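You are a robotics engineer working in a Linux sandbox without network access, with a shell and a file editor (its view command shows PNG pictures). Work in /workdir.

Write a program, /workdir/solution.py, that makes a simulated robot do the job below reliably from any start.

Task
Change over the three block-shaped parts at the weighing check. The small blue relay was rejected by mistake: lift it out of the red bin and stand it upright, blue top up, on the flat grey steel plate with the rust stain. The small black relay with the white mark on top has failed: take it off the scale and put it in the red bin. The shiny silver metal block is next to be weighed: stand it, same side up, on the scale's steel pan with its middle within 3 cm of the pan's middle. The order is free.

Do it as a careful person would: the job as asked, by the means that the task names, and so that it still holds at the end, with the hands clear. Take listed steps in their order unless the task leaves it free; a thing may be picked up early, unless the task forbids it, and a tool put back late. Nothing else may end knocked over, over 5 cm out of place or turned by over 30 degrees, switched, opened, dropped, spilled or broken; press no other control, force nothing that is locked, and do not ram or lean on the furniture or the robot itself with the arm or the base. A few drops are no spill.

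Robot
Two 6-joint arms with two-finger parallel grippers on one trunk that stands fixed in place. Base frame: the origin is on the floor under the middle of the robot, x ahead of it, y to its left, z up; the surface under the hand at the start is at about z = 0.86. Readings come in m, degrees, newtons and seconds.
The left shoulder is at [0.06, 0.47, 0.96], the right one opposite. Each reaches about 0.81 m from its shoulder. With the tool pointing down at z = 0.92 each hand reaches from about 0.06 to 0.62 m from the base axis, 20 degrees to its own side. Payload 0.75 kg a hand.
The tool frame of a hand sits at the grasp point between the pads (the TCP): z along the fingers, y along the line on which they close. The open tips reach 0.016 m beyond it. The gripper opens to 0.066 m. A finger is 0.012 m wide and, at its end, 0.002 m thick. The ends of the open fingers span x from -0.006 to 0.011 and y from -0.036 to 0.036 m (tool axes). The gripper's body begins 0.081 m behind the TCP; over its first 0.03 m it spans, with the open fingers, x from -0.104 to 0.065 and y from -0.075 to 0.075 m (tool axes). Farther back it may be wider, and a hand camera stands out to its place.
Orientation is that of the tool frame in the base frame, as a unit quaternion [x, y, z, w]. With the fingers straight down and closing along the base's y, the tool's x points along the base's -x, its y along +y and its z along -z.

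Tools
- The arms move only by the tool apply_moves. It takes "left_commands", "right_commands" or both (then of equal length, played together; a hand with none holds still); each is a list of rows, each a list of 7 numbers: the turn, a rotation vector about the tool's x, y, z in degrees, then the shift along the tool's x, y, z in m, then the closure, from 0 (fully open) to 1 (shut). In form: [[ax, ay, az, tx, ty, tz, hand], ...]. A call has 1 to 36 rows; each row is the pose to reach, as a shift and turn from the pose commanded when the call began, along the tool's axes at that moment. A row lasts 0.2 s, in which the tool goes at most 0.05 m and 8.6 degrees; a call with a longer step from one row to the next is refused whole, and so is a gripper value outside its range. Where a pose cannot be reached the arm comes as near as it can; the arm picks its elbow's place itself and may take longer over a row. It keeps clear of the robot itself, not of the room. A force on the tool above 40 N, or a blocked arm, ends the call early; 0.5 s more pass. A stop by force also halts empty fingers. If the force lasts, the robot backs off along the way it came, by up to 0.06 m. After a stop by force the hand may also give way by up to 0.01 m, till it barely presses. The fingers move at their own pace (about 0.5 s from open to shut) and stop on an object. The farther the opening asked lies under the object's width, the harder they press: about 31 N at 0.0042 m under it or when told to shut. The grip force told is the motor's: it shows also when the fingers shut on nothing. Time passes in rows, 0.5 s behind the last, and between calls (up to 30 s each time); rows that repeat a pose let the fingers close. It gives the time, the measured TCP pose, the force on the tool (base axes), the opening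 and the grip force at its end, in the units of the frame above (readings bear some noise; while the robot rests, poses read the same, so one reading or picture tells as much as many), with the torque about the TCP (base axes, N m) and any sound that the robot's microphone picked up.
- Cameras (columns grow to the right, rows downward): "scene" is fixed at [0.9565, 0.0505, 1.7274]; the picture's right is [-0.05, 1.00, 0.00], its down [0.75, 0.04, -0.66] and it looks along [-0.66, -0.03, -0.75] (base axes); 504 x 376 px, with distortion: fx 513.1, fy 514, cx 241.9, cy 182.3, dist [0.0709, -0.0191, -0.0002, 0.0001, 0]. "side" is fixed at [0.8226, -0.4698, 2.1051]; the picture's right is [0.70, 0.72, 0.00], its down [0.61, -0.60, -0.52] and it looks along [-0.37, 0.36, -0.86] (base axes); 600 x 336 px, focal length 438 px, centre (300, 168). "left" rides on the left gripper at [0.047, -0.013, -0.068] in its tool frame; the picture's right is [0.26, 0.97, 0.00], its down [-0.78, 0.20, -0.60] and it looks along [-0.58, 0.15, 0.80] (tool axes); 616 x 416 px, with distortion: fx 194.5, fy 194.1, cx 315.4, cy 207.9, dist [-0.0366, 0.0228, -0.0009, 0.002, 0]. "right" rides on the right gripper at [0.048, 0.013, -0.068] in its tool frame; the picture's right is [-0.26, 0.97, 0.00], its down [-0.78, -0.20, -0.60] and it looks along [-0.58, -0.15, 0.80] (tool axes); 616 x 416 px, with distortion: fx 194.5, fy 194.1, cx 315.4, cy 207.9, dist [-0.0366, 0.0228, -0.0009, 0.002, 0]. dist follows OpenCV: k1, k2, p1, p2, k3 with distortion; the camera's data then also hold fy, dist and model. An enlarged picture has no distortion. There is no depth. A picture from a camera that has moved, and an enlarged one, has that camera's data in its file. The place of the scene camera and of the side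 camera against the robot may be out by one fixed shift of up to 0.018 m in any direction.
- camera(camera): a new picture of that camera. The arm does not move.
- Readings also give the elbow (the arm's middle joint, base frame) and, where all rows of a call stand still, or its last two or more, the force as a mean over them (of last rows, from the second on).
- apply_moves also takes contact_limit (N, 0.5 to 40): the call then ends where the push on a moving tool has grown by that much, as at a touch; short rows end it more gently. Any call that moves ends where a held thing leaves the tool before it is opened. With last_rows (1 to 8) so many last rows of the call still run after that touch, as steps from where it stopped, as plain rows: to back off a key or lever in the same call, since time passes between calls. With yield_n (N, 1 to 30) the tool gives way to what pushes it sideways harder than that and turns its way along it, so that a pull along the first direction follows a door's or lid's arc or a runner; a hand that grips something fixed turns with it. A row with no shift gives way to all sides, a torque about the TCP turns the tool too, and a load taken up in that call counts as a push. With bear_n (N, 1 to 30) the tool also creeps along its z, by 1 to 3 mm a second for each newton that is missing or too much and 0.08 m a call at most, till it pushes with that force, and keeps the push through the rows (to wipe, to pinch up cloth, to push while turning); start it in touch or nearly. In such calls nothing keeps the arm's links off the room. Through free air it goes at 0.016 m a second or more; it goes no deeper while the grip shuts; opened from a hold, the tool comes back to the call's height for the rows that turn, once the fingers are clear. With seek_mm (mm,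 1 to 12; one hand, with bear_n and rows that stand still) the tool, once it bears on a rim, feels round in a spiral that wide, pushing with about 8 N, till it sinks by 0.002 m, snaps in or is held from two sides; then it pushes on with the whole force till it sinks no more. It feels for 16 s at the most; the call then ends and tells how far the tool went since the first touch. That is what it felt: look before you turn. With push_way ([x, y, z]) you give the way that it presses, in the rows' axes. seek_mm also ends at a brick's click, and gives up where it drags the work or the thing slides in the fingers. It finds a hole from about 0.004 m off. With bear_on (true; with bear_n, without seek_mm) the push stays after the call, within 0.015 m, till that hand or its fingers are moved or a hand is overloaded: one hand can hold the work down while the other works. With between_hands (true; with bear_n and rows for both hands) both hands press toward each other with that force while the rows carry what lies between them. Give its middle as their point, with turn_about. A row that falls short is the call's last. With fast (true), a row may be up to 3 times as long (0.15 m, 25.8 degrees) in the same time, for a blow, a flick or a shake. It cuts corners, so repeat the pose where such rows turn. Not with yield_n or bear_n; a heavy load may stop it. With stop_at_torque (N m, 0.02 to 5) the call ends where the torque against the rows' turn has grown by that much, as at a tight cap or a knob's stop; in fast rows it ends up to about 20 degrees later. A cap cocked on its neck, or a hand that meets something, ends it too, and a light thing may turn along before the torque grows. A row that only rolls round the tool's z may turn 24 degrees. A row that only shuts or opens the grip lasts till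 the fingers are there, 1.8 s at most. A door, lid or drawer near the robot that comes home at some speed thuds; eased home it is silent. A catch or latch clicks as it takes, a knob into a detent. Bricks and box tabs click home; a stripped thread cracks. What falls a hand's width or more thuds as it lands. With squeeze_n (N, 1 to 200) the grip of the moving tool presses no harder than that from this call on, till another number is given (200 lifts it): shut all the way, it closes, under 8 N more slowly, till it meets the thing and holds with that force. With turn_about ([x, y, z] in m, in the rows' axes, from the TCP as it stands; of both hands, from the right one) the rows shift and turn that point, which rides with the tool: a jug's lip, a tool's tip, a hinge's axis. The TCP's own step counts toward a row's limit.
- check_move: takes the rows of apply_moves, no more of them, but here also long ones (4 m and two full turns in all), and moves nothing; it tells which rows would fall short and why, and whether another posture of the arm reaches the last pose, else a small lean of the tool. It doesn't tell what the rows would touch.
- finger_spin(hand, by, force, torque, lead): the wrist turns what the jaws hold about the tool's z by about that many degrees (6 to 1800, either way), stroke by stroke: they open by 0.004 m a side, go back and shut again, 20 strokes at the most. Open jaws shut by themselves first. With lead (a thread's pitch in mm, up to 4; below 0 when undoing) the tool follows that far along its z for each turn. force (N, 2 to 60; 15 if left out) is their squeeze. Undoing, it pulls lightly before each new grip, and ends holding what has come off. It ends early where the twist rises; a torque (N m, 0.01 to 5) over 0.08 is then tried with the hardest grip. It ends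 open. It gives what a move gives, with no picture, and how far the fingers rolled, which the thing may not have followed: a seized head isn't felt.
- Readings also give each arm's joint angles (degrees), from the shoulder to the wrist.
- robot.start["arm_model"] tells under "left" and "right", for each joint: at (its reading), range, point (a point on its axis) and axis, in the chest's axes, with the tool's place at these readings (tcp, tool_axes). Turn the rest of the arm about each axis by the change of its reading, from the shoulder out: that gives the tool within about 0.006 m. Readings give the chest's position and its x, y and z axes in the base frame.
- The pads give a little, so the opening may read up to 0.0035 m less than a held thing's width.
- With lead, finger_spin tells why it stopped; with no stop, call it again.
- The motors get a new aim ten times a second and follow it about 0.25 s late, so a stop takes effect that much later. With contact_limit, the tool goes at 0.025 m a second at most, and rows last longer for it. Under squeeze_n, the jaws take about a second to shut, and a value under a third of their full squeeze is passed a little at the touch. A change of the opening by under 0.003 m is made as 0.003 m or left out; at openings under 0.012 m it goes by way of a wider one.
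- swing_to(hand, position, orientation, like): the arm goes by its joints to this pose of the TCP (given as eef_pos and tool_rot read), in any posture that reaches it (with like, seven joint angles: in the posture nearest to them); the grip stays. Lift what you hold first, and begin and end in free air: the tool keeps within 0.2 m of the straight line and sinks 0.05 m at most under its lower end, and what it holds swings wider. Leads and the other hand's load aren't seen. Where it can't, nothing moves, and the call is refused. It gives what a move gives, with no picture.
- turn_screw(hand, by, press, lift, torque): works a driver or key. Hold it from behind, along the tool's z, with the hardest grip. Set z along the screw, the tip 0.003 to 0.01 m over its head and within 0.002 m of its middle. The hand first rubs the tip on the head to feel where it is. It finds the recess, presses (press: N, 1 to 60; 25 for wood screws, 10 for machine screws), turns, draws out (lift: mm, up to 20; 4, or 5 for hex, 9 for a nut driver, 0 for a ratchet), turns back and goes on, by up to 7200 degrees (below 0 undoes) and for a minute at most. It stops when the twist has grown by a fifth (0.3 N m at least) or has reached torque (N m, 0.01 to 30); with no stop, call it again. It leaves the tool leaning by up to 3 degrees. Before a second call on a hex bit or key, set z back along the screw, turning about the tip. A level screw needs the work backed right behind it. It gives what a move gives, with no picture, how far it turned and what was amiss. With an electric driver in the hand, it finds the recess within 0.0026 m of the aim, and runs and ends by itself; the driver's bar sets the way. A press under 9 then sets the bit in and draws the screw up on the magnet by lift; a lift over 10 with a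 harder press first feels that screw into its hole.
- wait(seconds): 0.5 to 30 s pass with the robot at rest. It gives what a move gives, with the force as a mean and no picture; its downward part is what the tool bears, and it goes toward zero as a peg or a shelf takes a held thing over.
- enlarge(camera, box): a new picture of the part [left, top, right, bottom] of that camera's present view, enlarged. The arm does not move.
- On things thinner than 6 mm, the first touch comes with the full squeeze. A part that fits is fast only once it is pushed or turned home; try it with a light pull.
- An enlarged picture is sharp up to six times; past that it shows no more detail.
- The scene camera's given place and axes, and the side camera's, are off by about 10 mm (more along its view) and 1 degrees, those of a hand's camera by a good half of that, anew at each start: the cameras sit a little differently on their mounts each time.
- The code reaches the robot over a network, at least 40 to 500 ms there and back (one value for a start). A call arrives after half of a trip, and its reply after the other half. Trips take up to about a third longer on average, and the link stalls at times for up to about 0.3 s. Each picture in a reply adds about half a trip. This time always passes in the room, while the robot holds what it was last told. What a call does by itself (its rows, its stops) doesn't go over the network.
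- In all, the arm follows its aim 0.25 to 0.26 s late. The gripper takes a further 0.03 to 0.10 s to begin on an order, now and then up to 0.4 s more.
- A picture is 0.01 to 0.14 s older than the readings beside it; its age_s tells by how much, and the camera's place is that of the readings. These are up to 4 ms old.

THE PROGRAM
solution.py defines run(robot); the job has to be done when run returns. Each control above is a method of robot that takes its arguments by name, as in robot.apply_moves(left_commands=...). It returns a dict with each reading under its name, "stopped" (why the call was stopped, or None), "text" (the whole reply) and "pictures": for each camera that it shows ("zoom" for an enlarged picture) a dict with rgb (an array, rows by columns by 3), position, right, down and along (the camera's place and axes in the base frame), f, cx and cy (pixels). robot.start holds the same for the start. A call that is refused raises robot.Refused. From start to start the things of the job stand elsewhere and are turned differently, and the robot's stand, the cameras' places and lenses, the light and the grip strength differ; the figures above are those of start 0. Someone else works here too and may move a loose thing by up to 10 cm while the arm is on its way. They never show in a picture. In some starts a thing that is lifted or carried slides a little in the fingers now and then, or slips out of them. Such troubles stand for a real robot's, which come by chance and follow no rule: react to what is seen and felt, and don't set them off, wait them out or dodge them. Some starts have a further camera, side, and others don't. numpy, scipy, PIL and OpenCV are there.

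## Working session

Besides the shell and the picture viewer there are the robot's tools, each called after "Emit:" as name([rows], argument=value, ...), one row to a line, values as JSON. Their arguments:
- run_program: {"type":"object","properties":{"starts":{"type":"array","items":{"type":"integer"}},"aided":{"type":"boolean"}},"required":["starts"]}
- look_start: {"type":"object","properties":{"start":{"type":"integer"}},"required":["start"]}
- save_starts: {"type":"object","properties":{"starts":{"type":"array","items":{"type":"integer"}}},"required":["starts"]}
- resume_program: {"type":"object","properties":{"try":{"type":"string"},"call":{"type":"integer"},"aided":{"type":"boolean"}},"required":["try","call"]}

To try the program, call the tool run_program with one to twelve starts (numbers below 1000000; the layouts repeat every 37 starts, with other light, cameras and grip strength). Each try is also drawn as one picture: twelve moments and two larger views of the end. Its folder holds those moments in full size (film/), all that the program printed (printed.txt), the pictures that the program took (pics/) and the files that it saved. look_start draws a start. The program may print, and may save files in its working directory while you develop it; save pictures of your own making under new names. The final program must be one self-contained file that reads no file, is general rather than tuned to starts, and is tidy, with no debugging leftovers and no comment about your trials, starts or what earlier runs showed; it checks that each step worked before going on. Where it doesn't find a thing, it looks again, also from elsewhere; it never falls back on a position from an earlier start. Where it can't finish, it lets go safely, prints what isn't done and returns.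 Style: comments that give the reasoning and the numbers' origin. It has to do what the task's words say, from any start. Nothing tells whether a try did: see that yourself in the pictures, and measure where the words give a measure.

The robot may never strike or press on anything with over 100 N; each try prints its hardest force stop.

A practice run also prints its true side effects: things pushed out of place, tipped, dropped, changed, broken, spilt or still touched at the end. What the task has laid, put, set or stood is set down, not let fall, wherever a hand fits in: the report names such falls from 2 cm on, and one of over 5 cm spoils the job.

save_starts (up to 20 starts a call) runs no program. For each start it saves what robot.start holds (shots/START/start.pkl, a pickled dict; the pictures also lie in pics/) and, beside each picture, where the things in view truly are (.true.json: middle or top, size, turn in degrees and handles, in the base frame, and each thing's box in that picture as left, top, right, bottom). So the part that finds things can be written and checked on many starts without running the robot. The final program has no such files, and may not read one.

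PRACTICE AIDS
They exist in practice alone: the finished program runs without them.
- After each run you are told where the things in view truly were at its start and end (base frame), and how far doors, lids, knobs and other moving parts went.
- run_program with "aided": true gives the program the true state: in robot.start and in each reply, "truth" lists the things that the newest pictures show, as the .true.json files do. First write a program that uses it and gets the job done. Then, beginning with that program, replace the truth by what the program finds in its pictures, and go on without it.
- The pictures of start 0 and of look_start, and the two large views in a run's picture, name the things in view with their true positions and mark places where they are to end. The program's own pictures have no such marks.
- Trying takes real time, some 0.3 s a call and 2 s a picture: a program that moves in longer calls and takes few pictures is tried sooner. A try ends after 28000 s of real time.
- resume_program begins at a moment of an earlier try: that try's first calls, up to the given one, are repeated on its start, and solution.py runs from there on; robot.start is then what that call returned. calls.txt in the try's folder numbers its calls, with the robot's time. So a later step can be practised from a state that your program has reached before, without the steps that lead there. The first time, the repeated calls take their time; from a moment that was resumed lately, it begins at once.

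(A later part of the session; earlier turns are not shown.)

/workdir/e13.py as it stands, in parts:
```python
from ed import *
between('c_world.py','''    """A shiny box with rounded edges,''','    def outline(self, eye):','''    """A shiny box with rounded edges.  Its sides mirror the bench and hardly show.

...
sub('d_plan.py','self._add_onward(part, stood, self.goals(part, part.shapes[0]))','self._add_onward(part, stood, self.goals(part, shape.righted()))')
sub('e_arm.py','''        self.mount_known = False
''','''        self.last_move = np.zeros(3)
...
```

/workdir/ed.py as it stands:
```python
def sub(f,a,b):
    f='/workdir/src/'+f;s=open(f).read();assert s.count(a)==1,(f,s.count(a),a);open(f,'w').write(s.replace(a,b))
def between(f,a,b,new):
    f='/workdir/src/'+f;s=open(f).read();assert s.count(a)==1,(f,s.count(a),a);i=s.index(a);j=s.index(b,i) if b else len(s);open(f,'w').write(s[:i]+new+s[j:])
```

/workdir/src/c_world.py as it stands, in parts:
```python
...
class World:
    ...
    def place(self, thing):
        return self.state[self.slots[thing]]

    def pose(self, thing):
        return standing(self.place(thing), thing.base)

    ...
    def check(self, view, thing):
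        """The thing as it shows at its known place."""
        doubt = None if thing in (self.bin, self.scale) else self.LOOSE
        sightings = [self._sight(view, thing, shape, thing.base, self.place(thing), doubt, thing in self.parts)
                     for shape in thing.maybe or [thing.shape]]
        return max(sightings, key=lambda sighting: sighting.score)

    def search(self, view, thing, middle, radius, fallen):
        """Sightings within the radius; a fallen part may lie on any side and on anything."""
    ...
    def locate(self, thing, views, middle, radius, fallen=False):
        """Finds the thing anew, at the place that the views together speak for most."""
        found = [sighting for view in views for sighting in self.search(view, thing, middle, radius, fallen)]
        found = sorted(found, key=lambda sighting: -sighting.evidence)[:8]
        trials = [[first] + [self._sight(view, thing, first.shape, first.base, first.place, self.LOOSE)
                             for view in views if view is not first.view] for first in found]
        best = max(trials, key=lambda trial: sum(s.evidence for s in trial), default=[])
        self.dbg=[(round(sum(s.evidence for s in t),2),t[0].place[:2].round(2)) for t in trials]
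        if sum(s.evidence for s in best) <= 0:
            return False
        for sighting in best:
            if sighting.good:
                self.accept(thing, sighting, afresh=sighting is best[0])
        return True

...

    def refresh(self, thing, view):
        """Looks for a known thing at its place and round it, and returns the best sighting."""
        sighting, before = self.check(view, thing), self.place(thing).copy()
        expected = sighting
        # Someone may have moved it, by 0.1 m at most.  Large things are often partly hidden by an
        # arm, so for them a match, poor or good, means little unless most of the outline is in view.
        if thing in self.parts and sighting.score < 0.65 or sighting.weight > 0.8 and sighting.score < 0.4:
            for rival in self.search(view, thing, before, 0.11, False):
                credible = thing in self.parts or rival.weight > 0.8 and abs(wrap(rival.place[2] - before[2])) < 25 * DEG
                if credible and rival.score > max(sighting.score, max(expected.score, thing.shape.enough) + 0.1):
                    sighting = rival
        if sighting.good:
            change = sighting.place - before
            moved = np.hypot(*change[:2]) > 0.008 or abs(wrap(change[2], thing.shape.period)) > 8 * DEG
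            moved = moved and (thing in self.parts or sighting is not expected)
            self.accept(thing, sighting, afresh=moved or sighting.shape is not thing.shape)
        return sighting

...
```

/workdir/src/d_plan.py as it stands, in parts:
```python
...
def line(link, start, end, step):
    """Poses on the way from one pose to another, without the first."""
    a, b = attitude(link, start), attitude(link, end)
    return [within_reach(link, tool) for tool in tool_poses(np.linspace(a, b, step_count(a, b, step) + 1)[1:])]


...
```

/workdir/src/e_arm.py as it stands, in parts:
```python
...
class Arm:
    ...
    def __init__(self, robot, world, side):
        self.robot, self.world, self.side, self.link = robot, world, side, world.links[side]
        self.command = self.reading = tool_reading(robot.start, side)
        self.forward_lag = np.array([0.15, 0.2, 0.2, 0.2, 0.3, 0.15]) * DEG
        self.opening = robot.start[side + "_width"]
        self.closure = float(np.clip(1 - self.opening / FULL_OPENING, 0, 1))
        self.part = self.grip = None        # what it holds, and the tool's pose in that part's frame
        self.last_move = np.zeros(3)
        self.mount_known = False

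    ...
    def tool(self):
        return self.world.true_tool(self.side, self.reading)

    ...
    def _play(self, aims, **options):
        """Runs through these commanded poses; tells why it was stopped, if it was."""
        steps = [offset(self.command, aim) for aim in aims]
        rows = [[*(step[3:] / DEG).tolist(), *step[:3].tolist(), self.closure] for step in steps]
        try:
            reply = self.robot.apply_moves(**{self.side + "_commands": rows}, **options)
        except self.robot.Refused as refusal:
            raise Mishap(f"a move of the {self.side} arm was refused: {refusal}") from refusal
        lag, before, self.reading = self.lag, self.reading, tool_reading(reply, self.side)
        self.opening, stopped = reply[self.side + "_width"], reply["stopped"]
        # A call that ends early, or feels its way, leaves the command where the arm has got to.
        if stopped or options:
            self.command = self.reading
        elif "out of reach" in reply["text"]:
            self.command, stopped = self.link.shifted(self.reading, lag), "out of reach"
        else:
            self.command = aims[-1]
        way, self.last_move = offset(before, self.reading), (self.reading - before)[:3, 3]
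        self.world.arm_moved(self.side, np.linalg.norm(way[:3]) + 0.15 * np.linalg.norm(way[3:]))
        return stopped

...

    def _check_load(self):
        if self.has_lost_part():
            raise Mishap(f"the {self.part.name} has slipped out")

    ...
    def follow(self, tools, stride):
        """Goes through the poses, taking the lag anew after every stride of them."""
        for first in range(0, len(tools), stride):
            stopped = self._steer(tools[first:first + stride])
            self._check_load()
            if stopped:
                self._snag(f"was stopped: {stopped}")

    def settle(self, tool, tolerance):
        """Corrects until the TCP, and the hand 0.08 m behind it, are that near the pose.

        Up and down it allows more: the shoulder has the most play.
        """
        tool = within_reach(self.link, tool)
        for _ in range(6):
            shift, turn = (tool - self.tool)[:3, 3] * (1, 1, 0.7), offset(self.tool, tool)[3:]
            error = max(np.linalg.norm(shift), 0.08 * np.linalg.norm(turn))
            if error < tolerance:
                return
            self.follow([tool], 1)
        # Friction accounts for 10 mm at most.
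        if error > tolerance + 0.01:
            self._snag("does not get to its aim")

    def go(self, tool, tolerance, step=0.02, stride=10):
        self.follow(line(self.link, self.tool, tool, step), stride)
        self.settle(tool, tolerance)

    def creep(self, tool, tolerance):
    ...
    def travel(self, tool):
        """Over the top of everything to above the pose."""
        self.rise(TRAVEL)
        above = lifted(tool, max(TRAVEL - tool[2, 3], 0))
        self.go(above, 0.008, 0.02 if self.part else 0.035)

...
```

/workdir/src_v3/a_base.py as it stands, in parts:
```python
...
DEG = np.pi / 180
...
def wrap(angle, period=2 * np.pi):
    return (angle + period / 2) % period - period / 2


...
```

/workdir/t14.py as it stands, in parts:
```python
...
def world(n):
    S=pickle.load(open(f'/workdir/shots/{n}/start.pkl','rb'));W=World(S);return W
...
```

```bash
cd /workdir; cat src/f_job.py
```

```text
# ----------------------------------------------------------------------------------- the job

class Job:
    """Works toward the goal one step at a time, each chosen from what is known by then."""

    STEPS = 70            # an undisturbed job takes about a dozen
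    HOVER = 0.065         # over the grip pose: the fingertips then clear the part by 25 mm
    # Where the hands look from, one round after another: x, y left, y right and turn.
    LOOKOUTS = ((0.31, 0.20, -0.15, 0), (0.42, 0.12, -0.24, 0), (0.27, 0.34, -0.02, 0),
                (0.40, 0.32, -0.08, -50 * DEG), (0.30, 0.06, -0.32, 50 * DEG))

    def __init__(self, robot):
        self.robot, self.world = robot, World(robot.start)
        self.planner = Planner(self.world)
        self.arms = {side: Arm(robot, self.world, side) for side in SIDES}
        self.placed = set()       # parts that were set down by hand and seen standing afterwards
        self.lost = set()         # parts that went astray and have not been in the hand since
        self.glimpsed = set()     # stray relays that were found again, but only from afar
        self.fallen = set()       # lost parts that have slipped out of the hand or toppled
        self.redone = set()       # parts that failed the last look and were set down anew
        self.dead_ends = 0
        self.searches = {thing: 0 for thing in self.world.things}     # that have led to no grip yet

    # Looking.

    def look(self, arm):
        """Takes a picture by hand, and lets the large things in it correct the arm's pose."""
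        view = arm.look()
        for thing in self.world.fixtures:
            if thing.known:
                self.world.refresh(thing, view)
        return view

    def overview(self, round_):
        """Views from all cameras, with the hands 0.27 m over the bench and out of the way."""
        world = self.world
        x, y_left, y_right, turn = self.LOOKOUTS[round_]
        for arm in self.arms.values():
            arm.rise(TRAVEL)
        # The hand that has to make room goes first.
        moves = zip(self.arms.values(), (y_left, y_right))
        for arm, y in sorted(moves, key=lambda move: (move[0].tool[1, 3] - move[1]) * move[0].link.shoulder[1]):
            arm.travel(tool_poses([x, y, BENCH + 0.27, 0, 0, turn])[0])
        fixed = [View(name, self.robot.camera(camera=name)["pictures"][name]) for name in world.fixed_cameras]
        # Bin and scale come first: they show each camera where it is.
        for view in fixed:
            for thing in (world.bin, world.scale):
                if thing.known:
                    world.refresh(thing, view)
                else:
                    world.locate(thing, [view], *WHOLE_BENCH)
        return [self.look(arm) for arm in self.arms.values()] + fixed

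    def find(self, things):
        """Seeks these things; each further search is wider and from elsewhere."""
        views = self.overview(max(self.searches[thing] for thing in things))
        for thing in things:
            if not thing.known:
                self.seek(thing, views)
            self.searches[thing] += thing in self.lost or not thing.known

    def seek(self, thing, views):
        """Seeks a thing in these views; a part that is not where it belongs may lie in any way."""
        world, shape, pose = self.world, thing.shape, self.world.pose(thing)
        near = thing in self.lost and self.searches[thing] < 2
        astray = thing in world.parts and (thing in self.lost or self.searches[thing] > 0)
        if not world.locate(thing, views, *((pose[:2, 3], 0.2) if near else WHOLE_BENCH), astray) or not astray:
            return
        if thing is world.block:
            world.doubt_block(shape, pose, thing in self.fallen)
            if thing in self.fallen:
                print("The silver block has fallen. Its top and underside look alike, so which is "
                      "which is judged by how far it rolled, and may be wrong.")
        else:
            self.glimpsed.add(thing)
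        self.fallen.discard(thing)

    def lose(self, part):
        part.known = False
        self.placed.discard(part)
        self.lost.add(part)

    def confirm(self):
        """Looks at the finished work once more with all cameras; tells whether it still holds."""
        # Where a distant look fails twice and the close one after setting down did not, that one counts.
        finished = [part for part in self.world.parts if self.done(part) and part not in self.redone]
        views = self.overview(0)
        for part in finished:
            sightings = [self.world.check(view, part) for view in views]
            self.dbg=[round(s.evidence,2) for s in sightings]
            if sum(sighting.evidence for sighting in sightings) < 0:
                self.redone.add(part)
                self.lose(part)
        return all(self.done(part) for part in finished)

    # Handling.

    def park(self, arm):
        """Takes the hand up and out to its own side, clear of the other arm's work."""
        x, y, _ = arm.link.shoulder
        rest = tool_poses([x + 0.24, 0.9 * y, BENCH + 0.29, 0, 0, 0])[0]
        if np.linalg.norm(arm.tool[:3, 3] - rest[:3, 3]) > 0.05:
            arm.travel(rest)

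    def take(self, part, side, grip, approach):
        """Grips the part, after a look from just above it and another with the fingers round it."""
        arm, world = self.arms[side], self.world
        shape, planned, width = part.shape, world.pose(part), grip_width(part.shape, grip)
        for other in self.arms.values():
            if other is not arm:
                self.park(other)
        arm.travel(planned @ approach)
        arm.set_fingers(opening_for(width))
        # The second look is from the side, maybe against a dark ground, and need only half agree.
        for height, tolerance, agreement in ((self.HOVER, 0.004, 1.0), (0.0, 0.0025, 0.5)):
            arm.creep(lifted(planned @ approach, height), tolerance)
            view = self.look(arm)
            # How a stray relay lies is told better from here than it was from afar.
            if part in self.glimpsed:
                self.glimpsed.discard(part)
                world.locate(part, [view], world.place(part), 0.02, fallen=True)
            if world.refresh(part, view).score <= agreement * shape.enough:
                self.lose(part)
                raise Mishap(f"the {part.name} is not where it was")
            planned = self.track(part, shape, planned)
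            arm.settle(lifted(planned @ approach, height), tolerance)
        self.placed.discard(part)
        error = offset(planned @ grip, arm.tool)
        arm.set_fingers(0.0)
        if not self.gauge(part, grip, arm.opening):
            self.lose(part)
            arm.set_fingers(opening_for(width))
            raise Mishap(f"the fingers missed the {part.name}")
        # Closing pads centre the part and square it up; the rest of the error stays.
        arm.part, arm.grip = part, grip @ frame((error[0], 0, error[2]), (0, error[4], 0))
        part.known, self.searches[part] = False, 0
        self.lost.discard(part)

    def gauge(self, part, grip, opening):
        """Whether the shut fingers hold the part.  Their opening also narrows down how it lies."""
        if not part.maybe:
            # The pads give by up to 3.5 mm.
            return abs(opening + 0.001 - grip_width(part.shape, grip)) < 0.005
        # The block's sides differ by 4 mm or more.
        fitting = [shape for shape in part.maybe if abs(opening - grip_width(shape, grip)) < 0.0022]
        if fitting:
            part.shape = min(fitting, key=lambda shape: np.abs(shape.size - part.shape.size).sum())
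            part.maybe = fitting if len(fitting) > 1 else []
        return bool(fitting)

    def track(self, part, shape, planned):
        """The part's new pose, turned as near as can be to the planned one, if that is close."""
        change = self.world.place(part) - place_of(planned)
        change[2] = wrap(change[2], shape.period)
        # A grip on the block suits all its attitudes; one on a relay does not.
        toppled = part.shape is not shape and not part.maybe
        if toppled or np.hypot(*change[:2]) > 0.015 or abs(change[2]) > 15 * DEG:
            raise Mishap(f"the {part.name} is not as planned for")
        return standing(place_of(planned) + change, part.base)

    def deliver(self, arm):
        """Carries the held part to its goal or a stopover, sets it down and sees that it stands."""
        part, world = arm.part, self.world
        destination = self.planner.release(arm.side, part, arm.grip, arm.tool)
        if destination is None:
            self.put_back(arm)
            raise Mishap(f"there is no place for the {part.name}")
        hover = lifted(destination.pose @ arm.grip, HEADROOM)
        way = self.planner.low_way(arm.side, part, arm.grip, arm.tool, hover)
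        arm.creep(way[0], 0.004)
        arm.follow(way, 8)
        # From over the bin's rim the camera can tell where the hand is; from inside it cannot.
        for pose in ([way[-1]] if way[-1][2, 3] > hover[2, 3] + 0.04 else []) + [hover]:
            arm.creep(pose, 0.004)
            before = np.array([world.place(thing) for thing in world.fixtures])
            self.look(arm)
            if np.abs([world.place(thing) for thing in world.fixtures] - before)[:, :2].max() > 0.008:
                raise Mishap(f"the place for the {part.name} is not as planned for")
            arm.settle(pose, 0.004)
        arm.touch_down(destination.pose @ arm.grip)
        released, seat = arm.reading, np.linalg.inv(destination.pose @ arm.grip) @ destination.stand
        self.let_go(arm)
        view = self.look(arm)
        world.put(part, destination.shape, destination.stand[2, 3],
                  place_of(world.true_tool(arm.side, released) @ seat))
        self.inspect(arm, view, part)

    def inspect(self, arm, view, part):
        """Sees that the part just set down stands where and how it should."""
        world, expected = self.world, self.world.place(part).copy()
        sighting = world.refresh(part, view)
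        # A part that slides in the fingers may also swing round in them, and then topples.
        if not part.maybe and world.has_toppled(part, sighting):
            self.fallen.add(part)
            self.lose(part)
            raise Mishap(f"the {part.name} has toppled")
        # Seen at a slant, the block mirrors what the pan does, and a third of its edges may vanish.
        seen = sighting.score > part.shape.enough * (0.67 if part is world.block else 1)
        if not seen or np.hypot(*(world.place(part) - expected)[:2]) > (0.02 if part.maybe else 0.012):
            self.lose(part)
            raise Mishap(f"the {part.name} is not standing where it was set down")
        self.lost.discard(part)
        self.placed.add(part)

    def let_go(self, arm):
        """Opens and goes up clear of the part, which counts as astray until it is seen again."""
        part, width = arm.part, grip_width(arm.part.shape, arm.grip)
        self.world.put(part, part.shape, BENCH, place_of(arm.load_pose()))
        self.lose(part)
        arm.part = None
        # Fingers that have shut on nothing rise first, as the part may lie right beside them.
        if arm.opening > width / 2:
            arm.set_fingers(opening_for(width))
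        arm.rise(arm.tool[2, 3] + self.HOVER)

    def put_back(self, arm):
        """Sets the held part down on whatever is beneath it."""
        corners = carry(arm.load_pose(), arm.part.shape.faces.reshape(-1, 3))
        try:
            arm.touch_down(lifted(arm.tool, -np.min(corners[:, 2] - self.world.ground(corners))))
        except Mishap as mishap:
            print(mishap)
        self.let_go(arm)

    # The course of the job.

    def holder(self, part):
        world = self.world
        return {world.blue: world.plate, world.black: world.bin, world.block: world.scale}[part]

    def done(self, part):
        world, holder = self.world, self.holder(part)
        if part not in self.placed or part.maybe or not holder.known:
            return False
        middle = world.pose(part)[:3, 3]
        if part is world.black:
            return part.base == BIN_FLOOR and world.within(holder, middle, 0.01)
        if part is world.blue:
            return part.shape.upright and part.base == PLATE_TOP and world.within(holder, middle, 0.018)
        # 30 mm are allowed; 10 of them are kept for errors of measuring.
        off_middle = np.linalg.norm(middle[:2] - world.place(holder)[:2])
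        return part.shape.upright and part.base == PAN_TOP and off_middle < 0.02

    def step(self):
        """Does the next thing that is due; tells whether there is nothing more to do."""
        world = self.world
        for arm in self.arms.values():
            if arm.has_lost_part():
                self.fallen.add(arm.part)
                self.let_go(arm)
                arm.set_fingers(FULL_OPENING)
            if arm.part:
                self.deliver(arm)
                return False
        missing = [t for t in world.things if not t.known and self.searches[t] < len(self.LOOKOUTS)]
        if missing:
            self.find(missing)
            return False
        # Without bin and scale, neither the arms' errors nor the obstacles are known.
        due = [part for part in world.parts if world.bin.known and world.scale.known
               and part.known and self.holder(part).known and not self.done(part)]
        # The easiest part goes first.  The block waits for an empty pan unless it is in the way.
        plans = {part: self.planner.pick(part) for part in due}
        self.dbg=[round(float(p[0]),1) for p in plans.values()]
        part = min(due, key=lambda part: plans[part][0] + 4 * (part is world.block), default=None)
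        # Moving a part to a dead end may make room for another, but it is tried twice at most.
        if due and plans[part][0] < (np.inf if self.dead_ends < 2 else Planner.DEAD_END):
            self.dead_ends += plans[part][0] >= Planner.DEAD_END
            self.take(part, *plans[part][1:])
            return False
        return self.confirm()

    def leave(self):
        """Leaves the hands empty and high, whatever has happened, and tells what is not done."""
        for arm in self.arms.values():
            try:
                if arm.part:
                    self.put_back(arm)
                arm.rise(TRAVEL)
            except Mishap as mishap:
                print(mishap)
        for part in self.world.parts:
            if not self.done(part):
                print(f"Not done: the {part.name} is not in its place.")

    def work(self):
        try:
            for _ in range(self.STEPS):
                try:
                    if self.step():
                        break
                except Mishap as mishap:
                    print(f"{mishap}; trying again")
        finally:
            self.leave()


def run(robot):
    Job(robot).work()
```

```bash
cd /workdir; cat ed.py; cat build.py; cat hooks.py; cat inj.py; cat cfg.py; cat sm.py; cp -r src src_v4
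```

```text
def sub(f,a,b):
    f='/workdir/src/'+f;s=open(f).read();assert s.count(a)==1,(f,s.count(a),a);open(f,'w').write(s.replace(a,b))
def between(f,a,b,new):
    f='/workdir/src/'+f;s=open(f).read();assert s.count(a)==1,(f,s.count(a),a);i=s.index(a);j=s.index(b,i) if b else len(s);open(f,'w').write(s[:i]+new+s[j:])
import glob,sys,re
s=''.join(open(f).read() for f in sorted(glob.glob('/workdir/src/*.py')))
if len(sys.argv)>1 and sys.argv[1]=='final':
    s=''.join(l for l in s.splitlines(True) if 'self.dbg' not in l)
else:
    s+=open('/workdir/hooks.py').read()
    for f in sys.argv[1:]: s+=open(f).read()
compile(s,'solution.py','exec');open('/workdir/solution.py','w').write(s);print(len(s.splitlines()),'lines')


# ---- dev hooks (not part of the final program)
import pickle, time
np.set_printoptions(precision=1,suppress=True,linewidth=200)
LOG=[];OUT=open('trace.txt','w');CALL=[0];TRUTH={}
def tr(*a): print('%3d'%CALL[0],*a,file=OUT,flush=True)
class Spy:
    def __init__(s,r): s.r=r;s.start=r.start;s.t=0;s.Refused=r.Refused
    def __getattr__(s,n):
        f=getattr(s.r,n)
        def g(**k):
            r=f(**k);CALL[0]+=1;s.last=r
            if r.get('stopped'): tr('STOPPED',r['stopped'],'|',r['text'][:300].replace('\n',' '))
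            if 'sound' in r['text'].lower() or 'heard' in r['text'].lower(): tr('SOUND',[l for l in r['text'].split('\n') if 'sound' in l.lower() or 'heard' in l.lower()])
            LOG.append((CALL[0],n,k,{a:b for a,b in r.items() if a!='pictures'},{a:{c:(cv2.imencode('.png',d)[1] if c=='rgb' else d) for c,d in b.items()} for a,b in (r.get('pictures') or {}).items()}))
            return r
        return g
def hook(cls,name,after=None,before=None):
    f=getattr(cls,name)
    def g(s,*a,**k):
        if before: before(s,*a,**k)
        r=f(s,*a,**k)
        if after: after(s,r,*a,**k)
        return r
    setattr(cls,name,g)
def pl(W,th): p=W.place(th);return '(%.0f,%.0f,%.0f) z%.0f%s'%(p[0]*1000,p[1]*1000,wrap(p[2])/DEG,th.base*1000,('' if th.shape.upright else ' LYING')+(' %s?%d'%(th.shape.size*1000,len(th.maybe)) if th.maybe else ''))
OVER=[]
def draw(view,shape,pose,col):
    if not hasattr(view,'im'): view.im=(view.rgb*255).astype('uint8');view.call=CALL[0];OVER.append([CALL[0],view.im])
    try:
        for u in Outline(view,shape,pose,[]).pixels: cv2.circle(view.im,tuple(np.round(u*16).astype(int)),11,col,-1,cv2.LINE_AA,4)
    except Exception: pass
hook(World,'accept',lambda W,r,th,s,afresh:(draw(s.view,s.shape,s.fit.pose,(0,255,0)),afresh and tr('  afresh',th.name,s.view.camera,'%.2f'%s.score,pl(W,th))))
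LAST={}
hook(World,'check',lambda W,s,v,th:(LAST.__setitem__(th,s),s.good or draw(v,s.shape,s.fit.pose,(255,0,255))))
def _rf(W,r,th,v):
    s=LAST[th];r=r.good
    if th in W.parts or (not r and s.weight>0.8): tr('  refresh',th.name,v.camera,r,'m%.2f c%.2f s%.2f'%(s.fit.match,s.colour,s.fit.share),pl(W,th))
hook(World,'refresh',_rf)
hook(World,'locate',lambda W,r,th,*a,**k:tr(' locate',th.name,r,pl(W,th),[(float(e),tuple((p*100).astype(int).tolist())) for e,p in sorted(W.dbg,key=lambda a:-a[0])]))
hook(World,'find_mount',lambda W,r,side,*a:tr(' mount',side,r,W.state[W.slots[side]][:3]*1000))
hook(Job,'gauge',lambda J,r,p,g,o:p is J.world.block and tr('  GAUGE',r,o,p.shape.size*1000,len(p.maybe),p.shape.heads))
hook(Job,'take',None,lambda J,p,side,g,ap:tr('TAKE',p.name,side,pl(J.world,p),'w%.0f tilt%.0f h%.0f yaw%.0f cost%s'%(grip_width(p.shape,g)*1000,np.arcsin(g[2,0])/DEG,g[2,3]*1000,attitude(J.world.links[side],J.world.pose(p)@g)[5]/DEG,J.dbg),*([offset(g,ap)[3:]/DEG] if np.abs(g-ap).max()>1e-6 else [])))
hook(Planner,'release',lambda P,d,side,p,g,t:tr('DELIVER',p.name,side,d and ((d.stand[:3,3]*1000).round(),round(attitude(P.world.links[side],d.pose@g)[5]/DEG),round(d.rest,1))))
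hook(Job,'find',None,lambda J,w:tr('FIND',[t.name for t in w]))
hook(Job,'confirm',lambda J,r:tr('CONFIRM',r,getattr(J,'dbg',None)))
def _st(A,r,tool,tol):
    e=offset(A.tool,within_reach(A.link,tool));n=CALL[0]-A.c0
    if n>3 or (tol<0.0045 and np.linalg.norm(e[:3])>0.0045): tr('   settle n%d'%n,A.tool[:3,:3]@e[:3]*1000,e[3:]/DEG,'lag',(A.command-A.reading)[:3,3]*1000)
hook(Arm,'settle',_st,lambda A,*a:setattr(A,'c0',CALL[0]))
hook(Arm,'set_fingers',lambda A,r,o:o==0 and tr('  fingers %.0f -> %.1f'%(o*1000,A.opening*1000),A.robot.last.get(A.side+'_grasp_force')))
hook(Arm,'touch_down',lambda A,r,t:tr('  touch',[round(float(b)*1000,1) for a,b in A.dbg],'dz %.1f'%((A.tool[2,3]-t[2,3])*1000),'Fz',[l[3].get(A.side+'_wrist_force',[0]*3)[2] for l in LOG[-len(A.dbg)-1:]]))
_init=Mishap.__init__
Mishap.__init__=lambda s,m:(tr('MISHAP',m),_init(s,m))[1]
def run(robot):
    t0=time.process_time();J=Job(Spy(robot))
    try: J.work()
    finally:
        W=J.world;tr('END cpu %.0f'%(time.process_time()-t0),'sim',[l[3]['time_s'] for l in LOG if 'time_s' in l[3]][-1],*[t.name[:5]+pl(W,t) for t in W.things])
        tr('offsets',*[W.state[W.slots[s,'joints']]/DEG for s in SIDES])
        pickle.dump((robot.start,LOG,[(c,cv2.imencode('.jpg',i,[1,92])[1]) for c,i in OVER]),open('log.pkl','wb'))

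# ---- dev: let a part fall on its way, once for each relay or for the block
INJ=dict(WHO)
_low=Planner.low_way
def _lw(P,side,part,grip,a,b):
    way=_low(P,side,part,grip,a,b);key=part.name.split()[0]
    if INJ.get(key):
        INJ[key]-=1;PEND[:]=[way]
    return way
Planner.low_way=_lw
PEND=[]
_fol=Arm.follow
def _f(A,tools,stride):
    if PEND and tools is PEND[0]:
        PEND.clear();rng=np.random.default_rng(int(abs(A.reading[0,3])*1e4)+CALL[0]);k=max(1,int(len(tools)*rng.uniform(0.15,0.9)))
        _fol(A,tools[:k],stride)
        t=lifted(A.tool,rng.uniform(0.015,0.04))@frame(turn=(0,rng.choice([-1,1])*rng.uniform(TILT*.5,TILT)*DEG,0))
        a=A.link.angles(t)
        if a[4]*np.cos(a[3])<14*DEG: t=lifted(A.tool,0.03)
        A.go(t,0.01);tr('DROP',A.part.name,(A.tool[:3,3]*1000).round())
        A.set_fingers(FULL_OPENING);p,A.part=A.part,None;A.rise(A.tool[2,3]+0.03);A.set_fingers(0);A.part=p
        A._check_load()
    _fol(A,tools,stride)
Arm.follow=_f
CYCLES=6
import sys,glob,re,pickle,numpy as np
# short summary of dev runs
for run in sorted(sum([glob.glob(f'runs/{a}*') for a in sys.argv[1:]],[])):
    T=open(run+'/trace.txt').read().split('\n')
    takes=[l.split()[2][:3]+l.split()[4][0] for l in T if ' TAKE ' in l]
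    end=[l for l in T if ' END ' in l];print('==',run[5:],' '.join(takes),end[0][:22] if end else 'NO END')
    for l in T:
        m=re.search(r'refresh .* (True|False) m([\d.]+) c([\d.]+)',l)
        if any(k in l for k in('MISHAP','settle','STOPPED','SOUND','DROP','CONFIRM False')) or (m and (float(m[2])<0.55 or float(m[3])<0.5)): print('  ',l[:130])
        m=re.search(r'touch (\[.*?\]) dz (\S+)',l)
        if m and (abs(float(m[2]))>4 or m[1].count(',')>1): print('  ',l[:130])
```

```bash
cd /workdir; cat > e14.py <<'EOF'
from ed import *
sub('e_arm.py','''        self.last_move = np.zeros(3)
        self.mount_known''','''        self.last_move, self.upward_force = np.zeros(3), 0.0
        self.mount_known''')
sub('e_arm.py','''        self.opening, stopped = reply[self.side + "_width"], reply["stopped"]
''','''        self.opening, stopped = reply[self.side + "_width"], reply["stopped"]
        self.upward_force = reply[self.side + "_wrist_force"][2]
''')
sub('e_arm.py','''    def _check_load(self):''','''    def _has_landed(self, tool):
        """Whether the load has slid down in the fingers and bears on something short of the pose."""
        # In free air the joints' friction reads as 10 N upward at most.
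        return self.part is not None and self.upward_force > 13 and tool[2, 3] < self.tool[2, 3]

    def _check_load(self):''')
sub('e_arm.py','''            if error < tolerance:
                return
''','''            if error < tolerance or self._has_landed(tool):
                return
''')
sub('e_arm.py','''        self.follow(line(self.link, self.tool, tool, step), stride)
        self.settle(tool, tolerance)
''','''        if not self._has_landed(tool):
            self.follow(line(self.link, self.tool, tool, step), stride)
            self.settle(tool, tolerance)
''')
sub('e_arm.py','''        self.go(above, 0.008, 0.02 if self.part else 0.035)''','''        self.go(above, 0.008, 0.035, 10)''')
sub('e_arm.py','''def go(self, tool, tolerance, step=0.02, stride=10):''','''def go(self, tool, tolerance, step, stride):''')
between('c_world.py','''    def refresh(self, thing, view):''','''        if sighting.good:
            change''','''    def refresh(self, thing, view, wary=True):
        """Looks for a known thing at its place and, if wary, round it; returns the best sighting."""
        sighting = expected = self.check(view, thing)
        before, loose = self.place(thing).copy(), thing in self.parts
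        # Large things are often partly hidden by an arm, so for them a match, poor or good, means
        # little unless most of the outline is in view.
        doubtful = expected.score < 0.65 if loose else expected.weight > 0.8 and expected.score < 0.4
        # Someone may have moved it, by 0.1 m at most.
        for rival in self.search(view, thing, before, 0.11, False) if wary and doubtful else []:
            credible = loose or rival.weight > 0.8 and abs(wrap(rival.place[2] - before[2])) < 25 * DEG
            if credible and rival.score > max(sighting.score, expected.score + 0.1, thing.shape.enough + 0.1):
                sighting = rival
''')
sub('c_world.py','''moved = moved and (thing in self.parts or sighting is not expected)''','''moved = moved and (loose or sighting is not expected)''')
sub('f_job.py','''            if world.refresh(part, view).score <= agreement * shape.enough:''','''            if world.refresh(part, view, wary=height > 0).score <= agreement * shape.enough:''')
EOF
python3 e14.py; sed -i 's/^def _rf(W,r,th,v):/def _rf(W,r,th,v,**k):/' hooks.py; cp inj.py inj_old.py; cat inj5.py; python3 build.py
```

```text
# ---- dev: again and again bring the block to the bench, and let it slip on its way back
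def _truth(J):
    for l in LOG[::-1]:
        t=l[3].get('truth') or [];t=t['things'] if isinstance(t,dict) else t
        for x in t:
            if 'billet' in x['name']: return (np.array(x['centre'])*1000).round().astype(int).tolist(),x['yaw'],x['tilt']
ARMED=[0]
_steer=Arm._steer
def _s(A,tools):
    if ARMED[0] and A.part is A.world.block and A.tool[2,3]>BENCH+0.075 and (np.abs(into(A.world.pose(A.world.scale),A.tool[:3,3])[:2]-(-0.04,0))<(0.205,0.17)).all():
        ARMED[0]=0;tr('CYCLE before',_truth(None),'tool tilt %.0f'%(np.arcsin(A.grip[2,0])/DEG))
        c=1-(A.opening+0.004)/FULL_OPENING;up=(-A.reading[2,:3]*-0.004);k=3
        rows=[[0,0,0,*(up*(i+1)).tolist(),c if i<k else 1.0] for i in range(5)]
        r=A.robot.apply_moves(**{A.side+'_commands':rows});A.reading=tool_reading(r,A.side);A.opening=r[A.side+'_width']
        A.last_move=np.zeros(3);A.command=A.reading if r['stopped'] else A.command@frame(up*5)
        tr('CYCLE after',_truth(None),A.opening);return None
    return _steer(A,tools)
Arm._steer=_s
_fw=Arm.follow
Arm.follow=lambda A,t,k:_fw(A,t,1 if ARMED[0] and A.part else k)
RNG=np.random.default_rng(int(time.time()))
_work=Job.work
def _w(J):
    _work(J);W=J.world;P=J.planner;B=W.block
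    for n in range(CYCLES):
        if not J.done(B): break
        x0=W.place(W.scale)[0]-0.22
        def goals(p,s): return P._destinations(p,s,[(x0+dx,W.place(W.scale)[1]+dy,BENCH,RNG.random()) for dx in(0.04,0.07,0.1) for dy in(0.21,0.23,0.26)],False,30*DEG)
        P.goals=goals;P.stopovers=lambda p,s:[]
        try:
            c,side,g,ap=P.pick(B);J.dbg=c
            if side is None: break
            J.take(B,side,g,ap);J.deliver(J.arms[side])
        except Mishap as m: print(m)
        del P.goals,P.stopovers
        ARMED[0]=1;J.dead_ends=0;J.redone.clear();_work(J);ARMED[0]=0;tr('CYCLE end',_truth(None),J.done(B))
Job.work=_w
1807 lines
```

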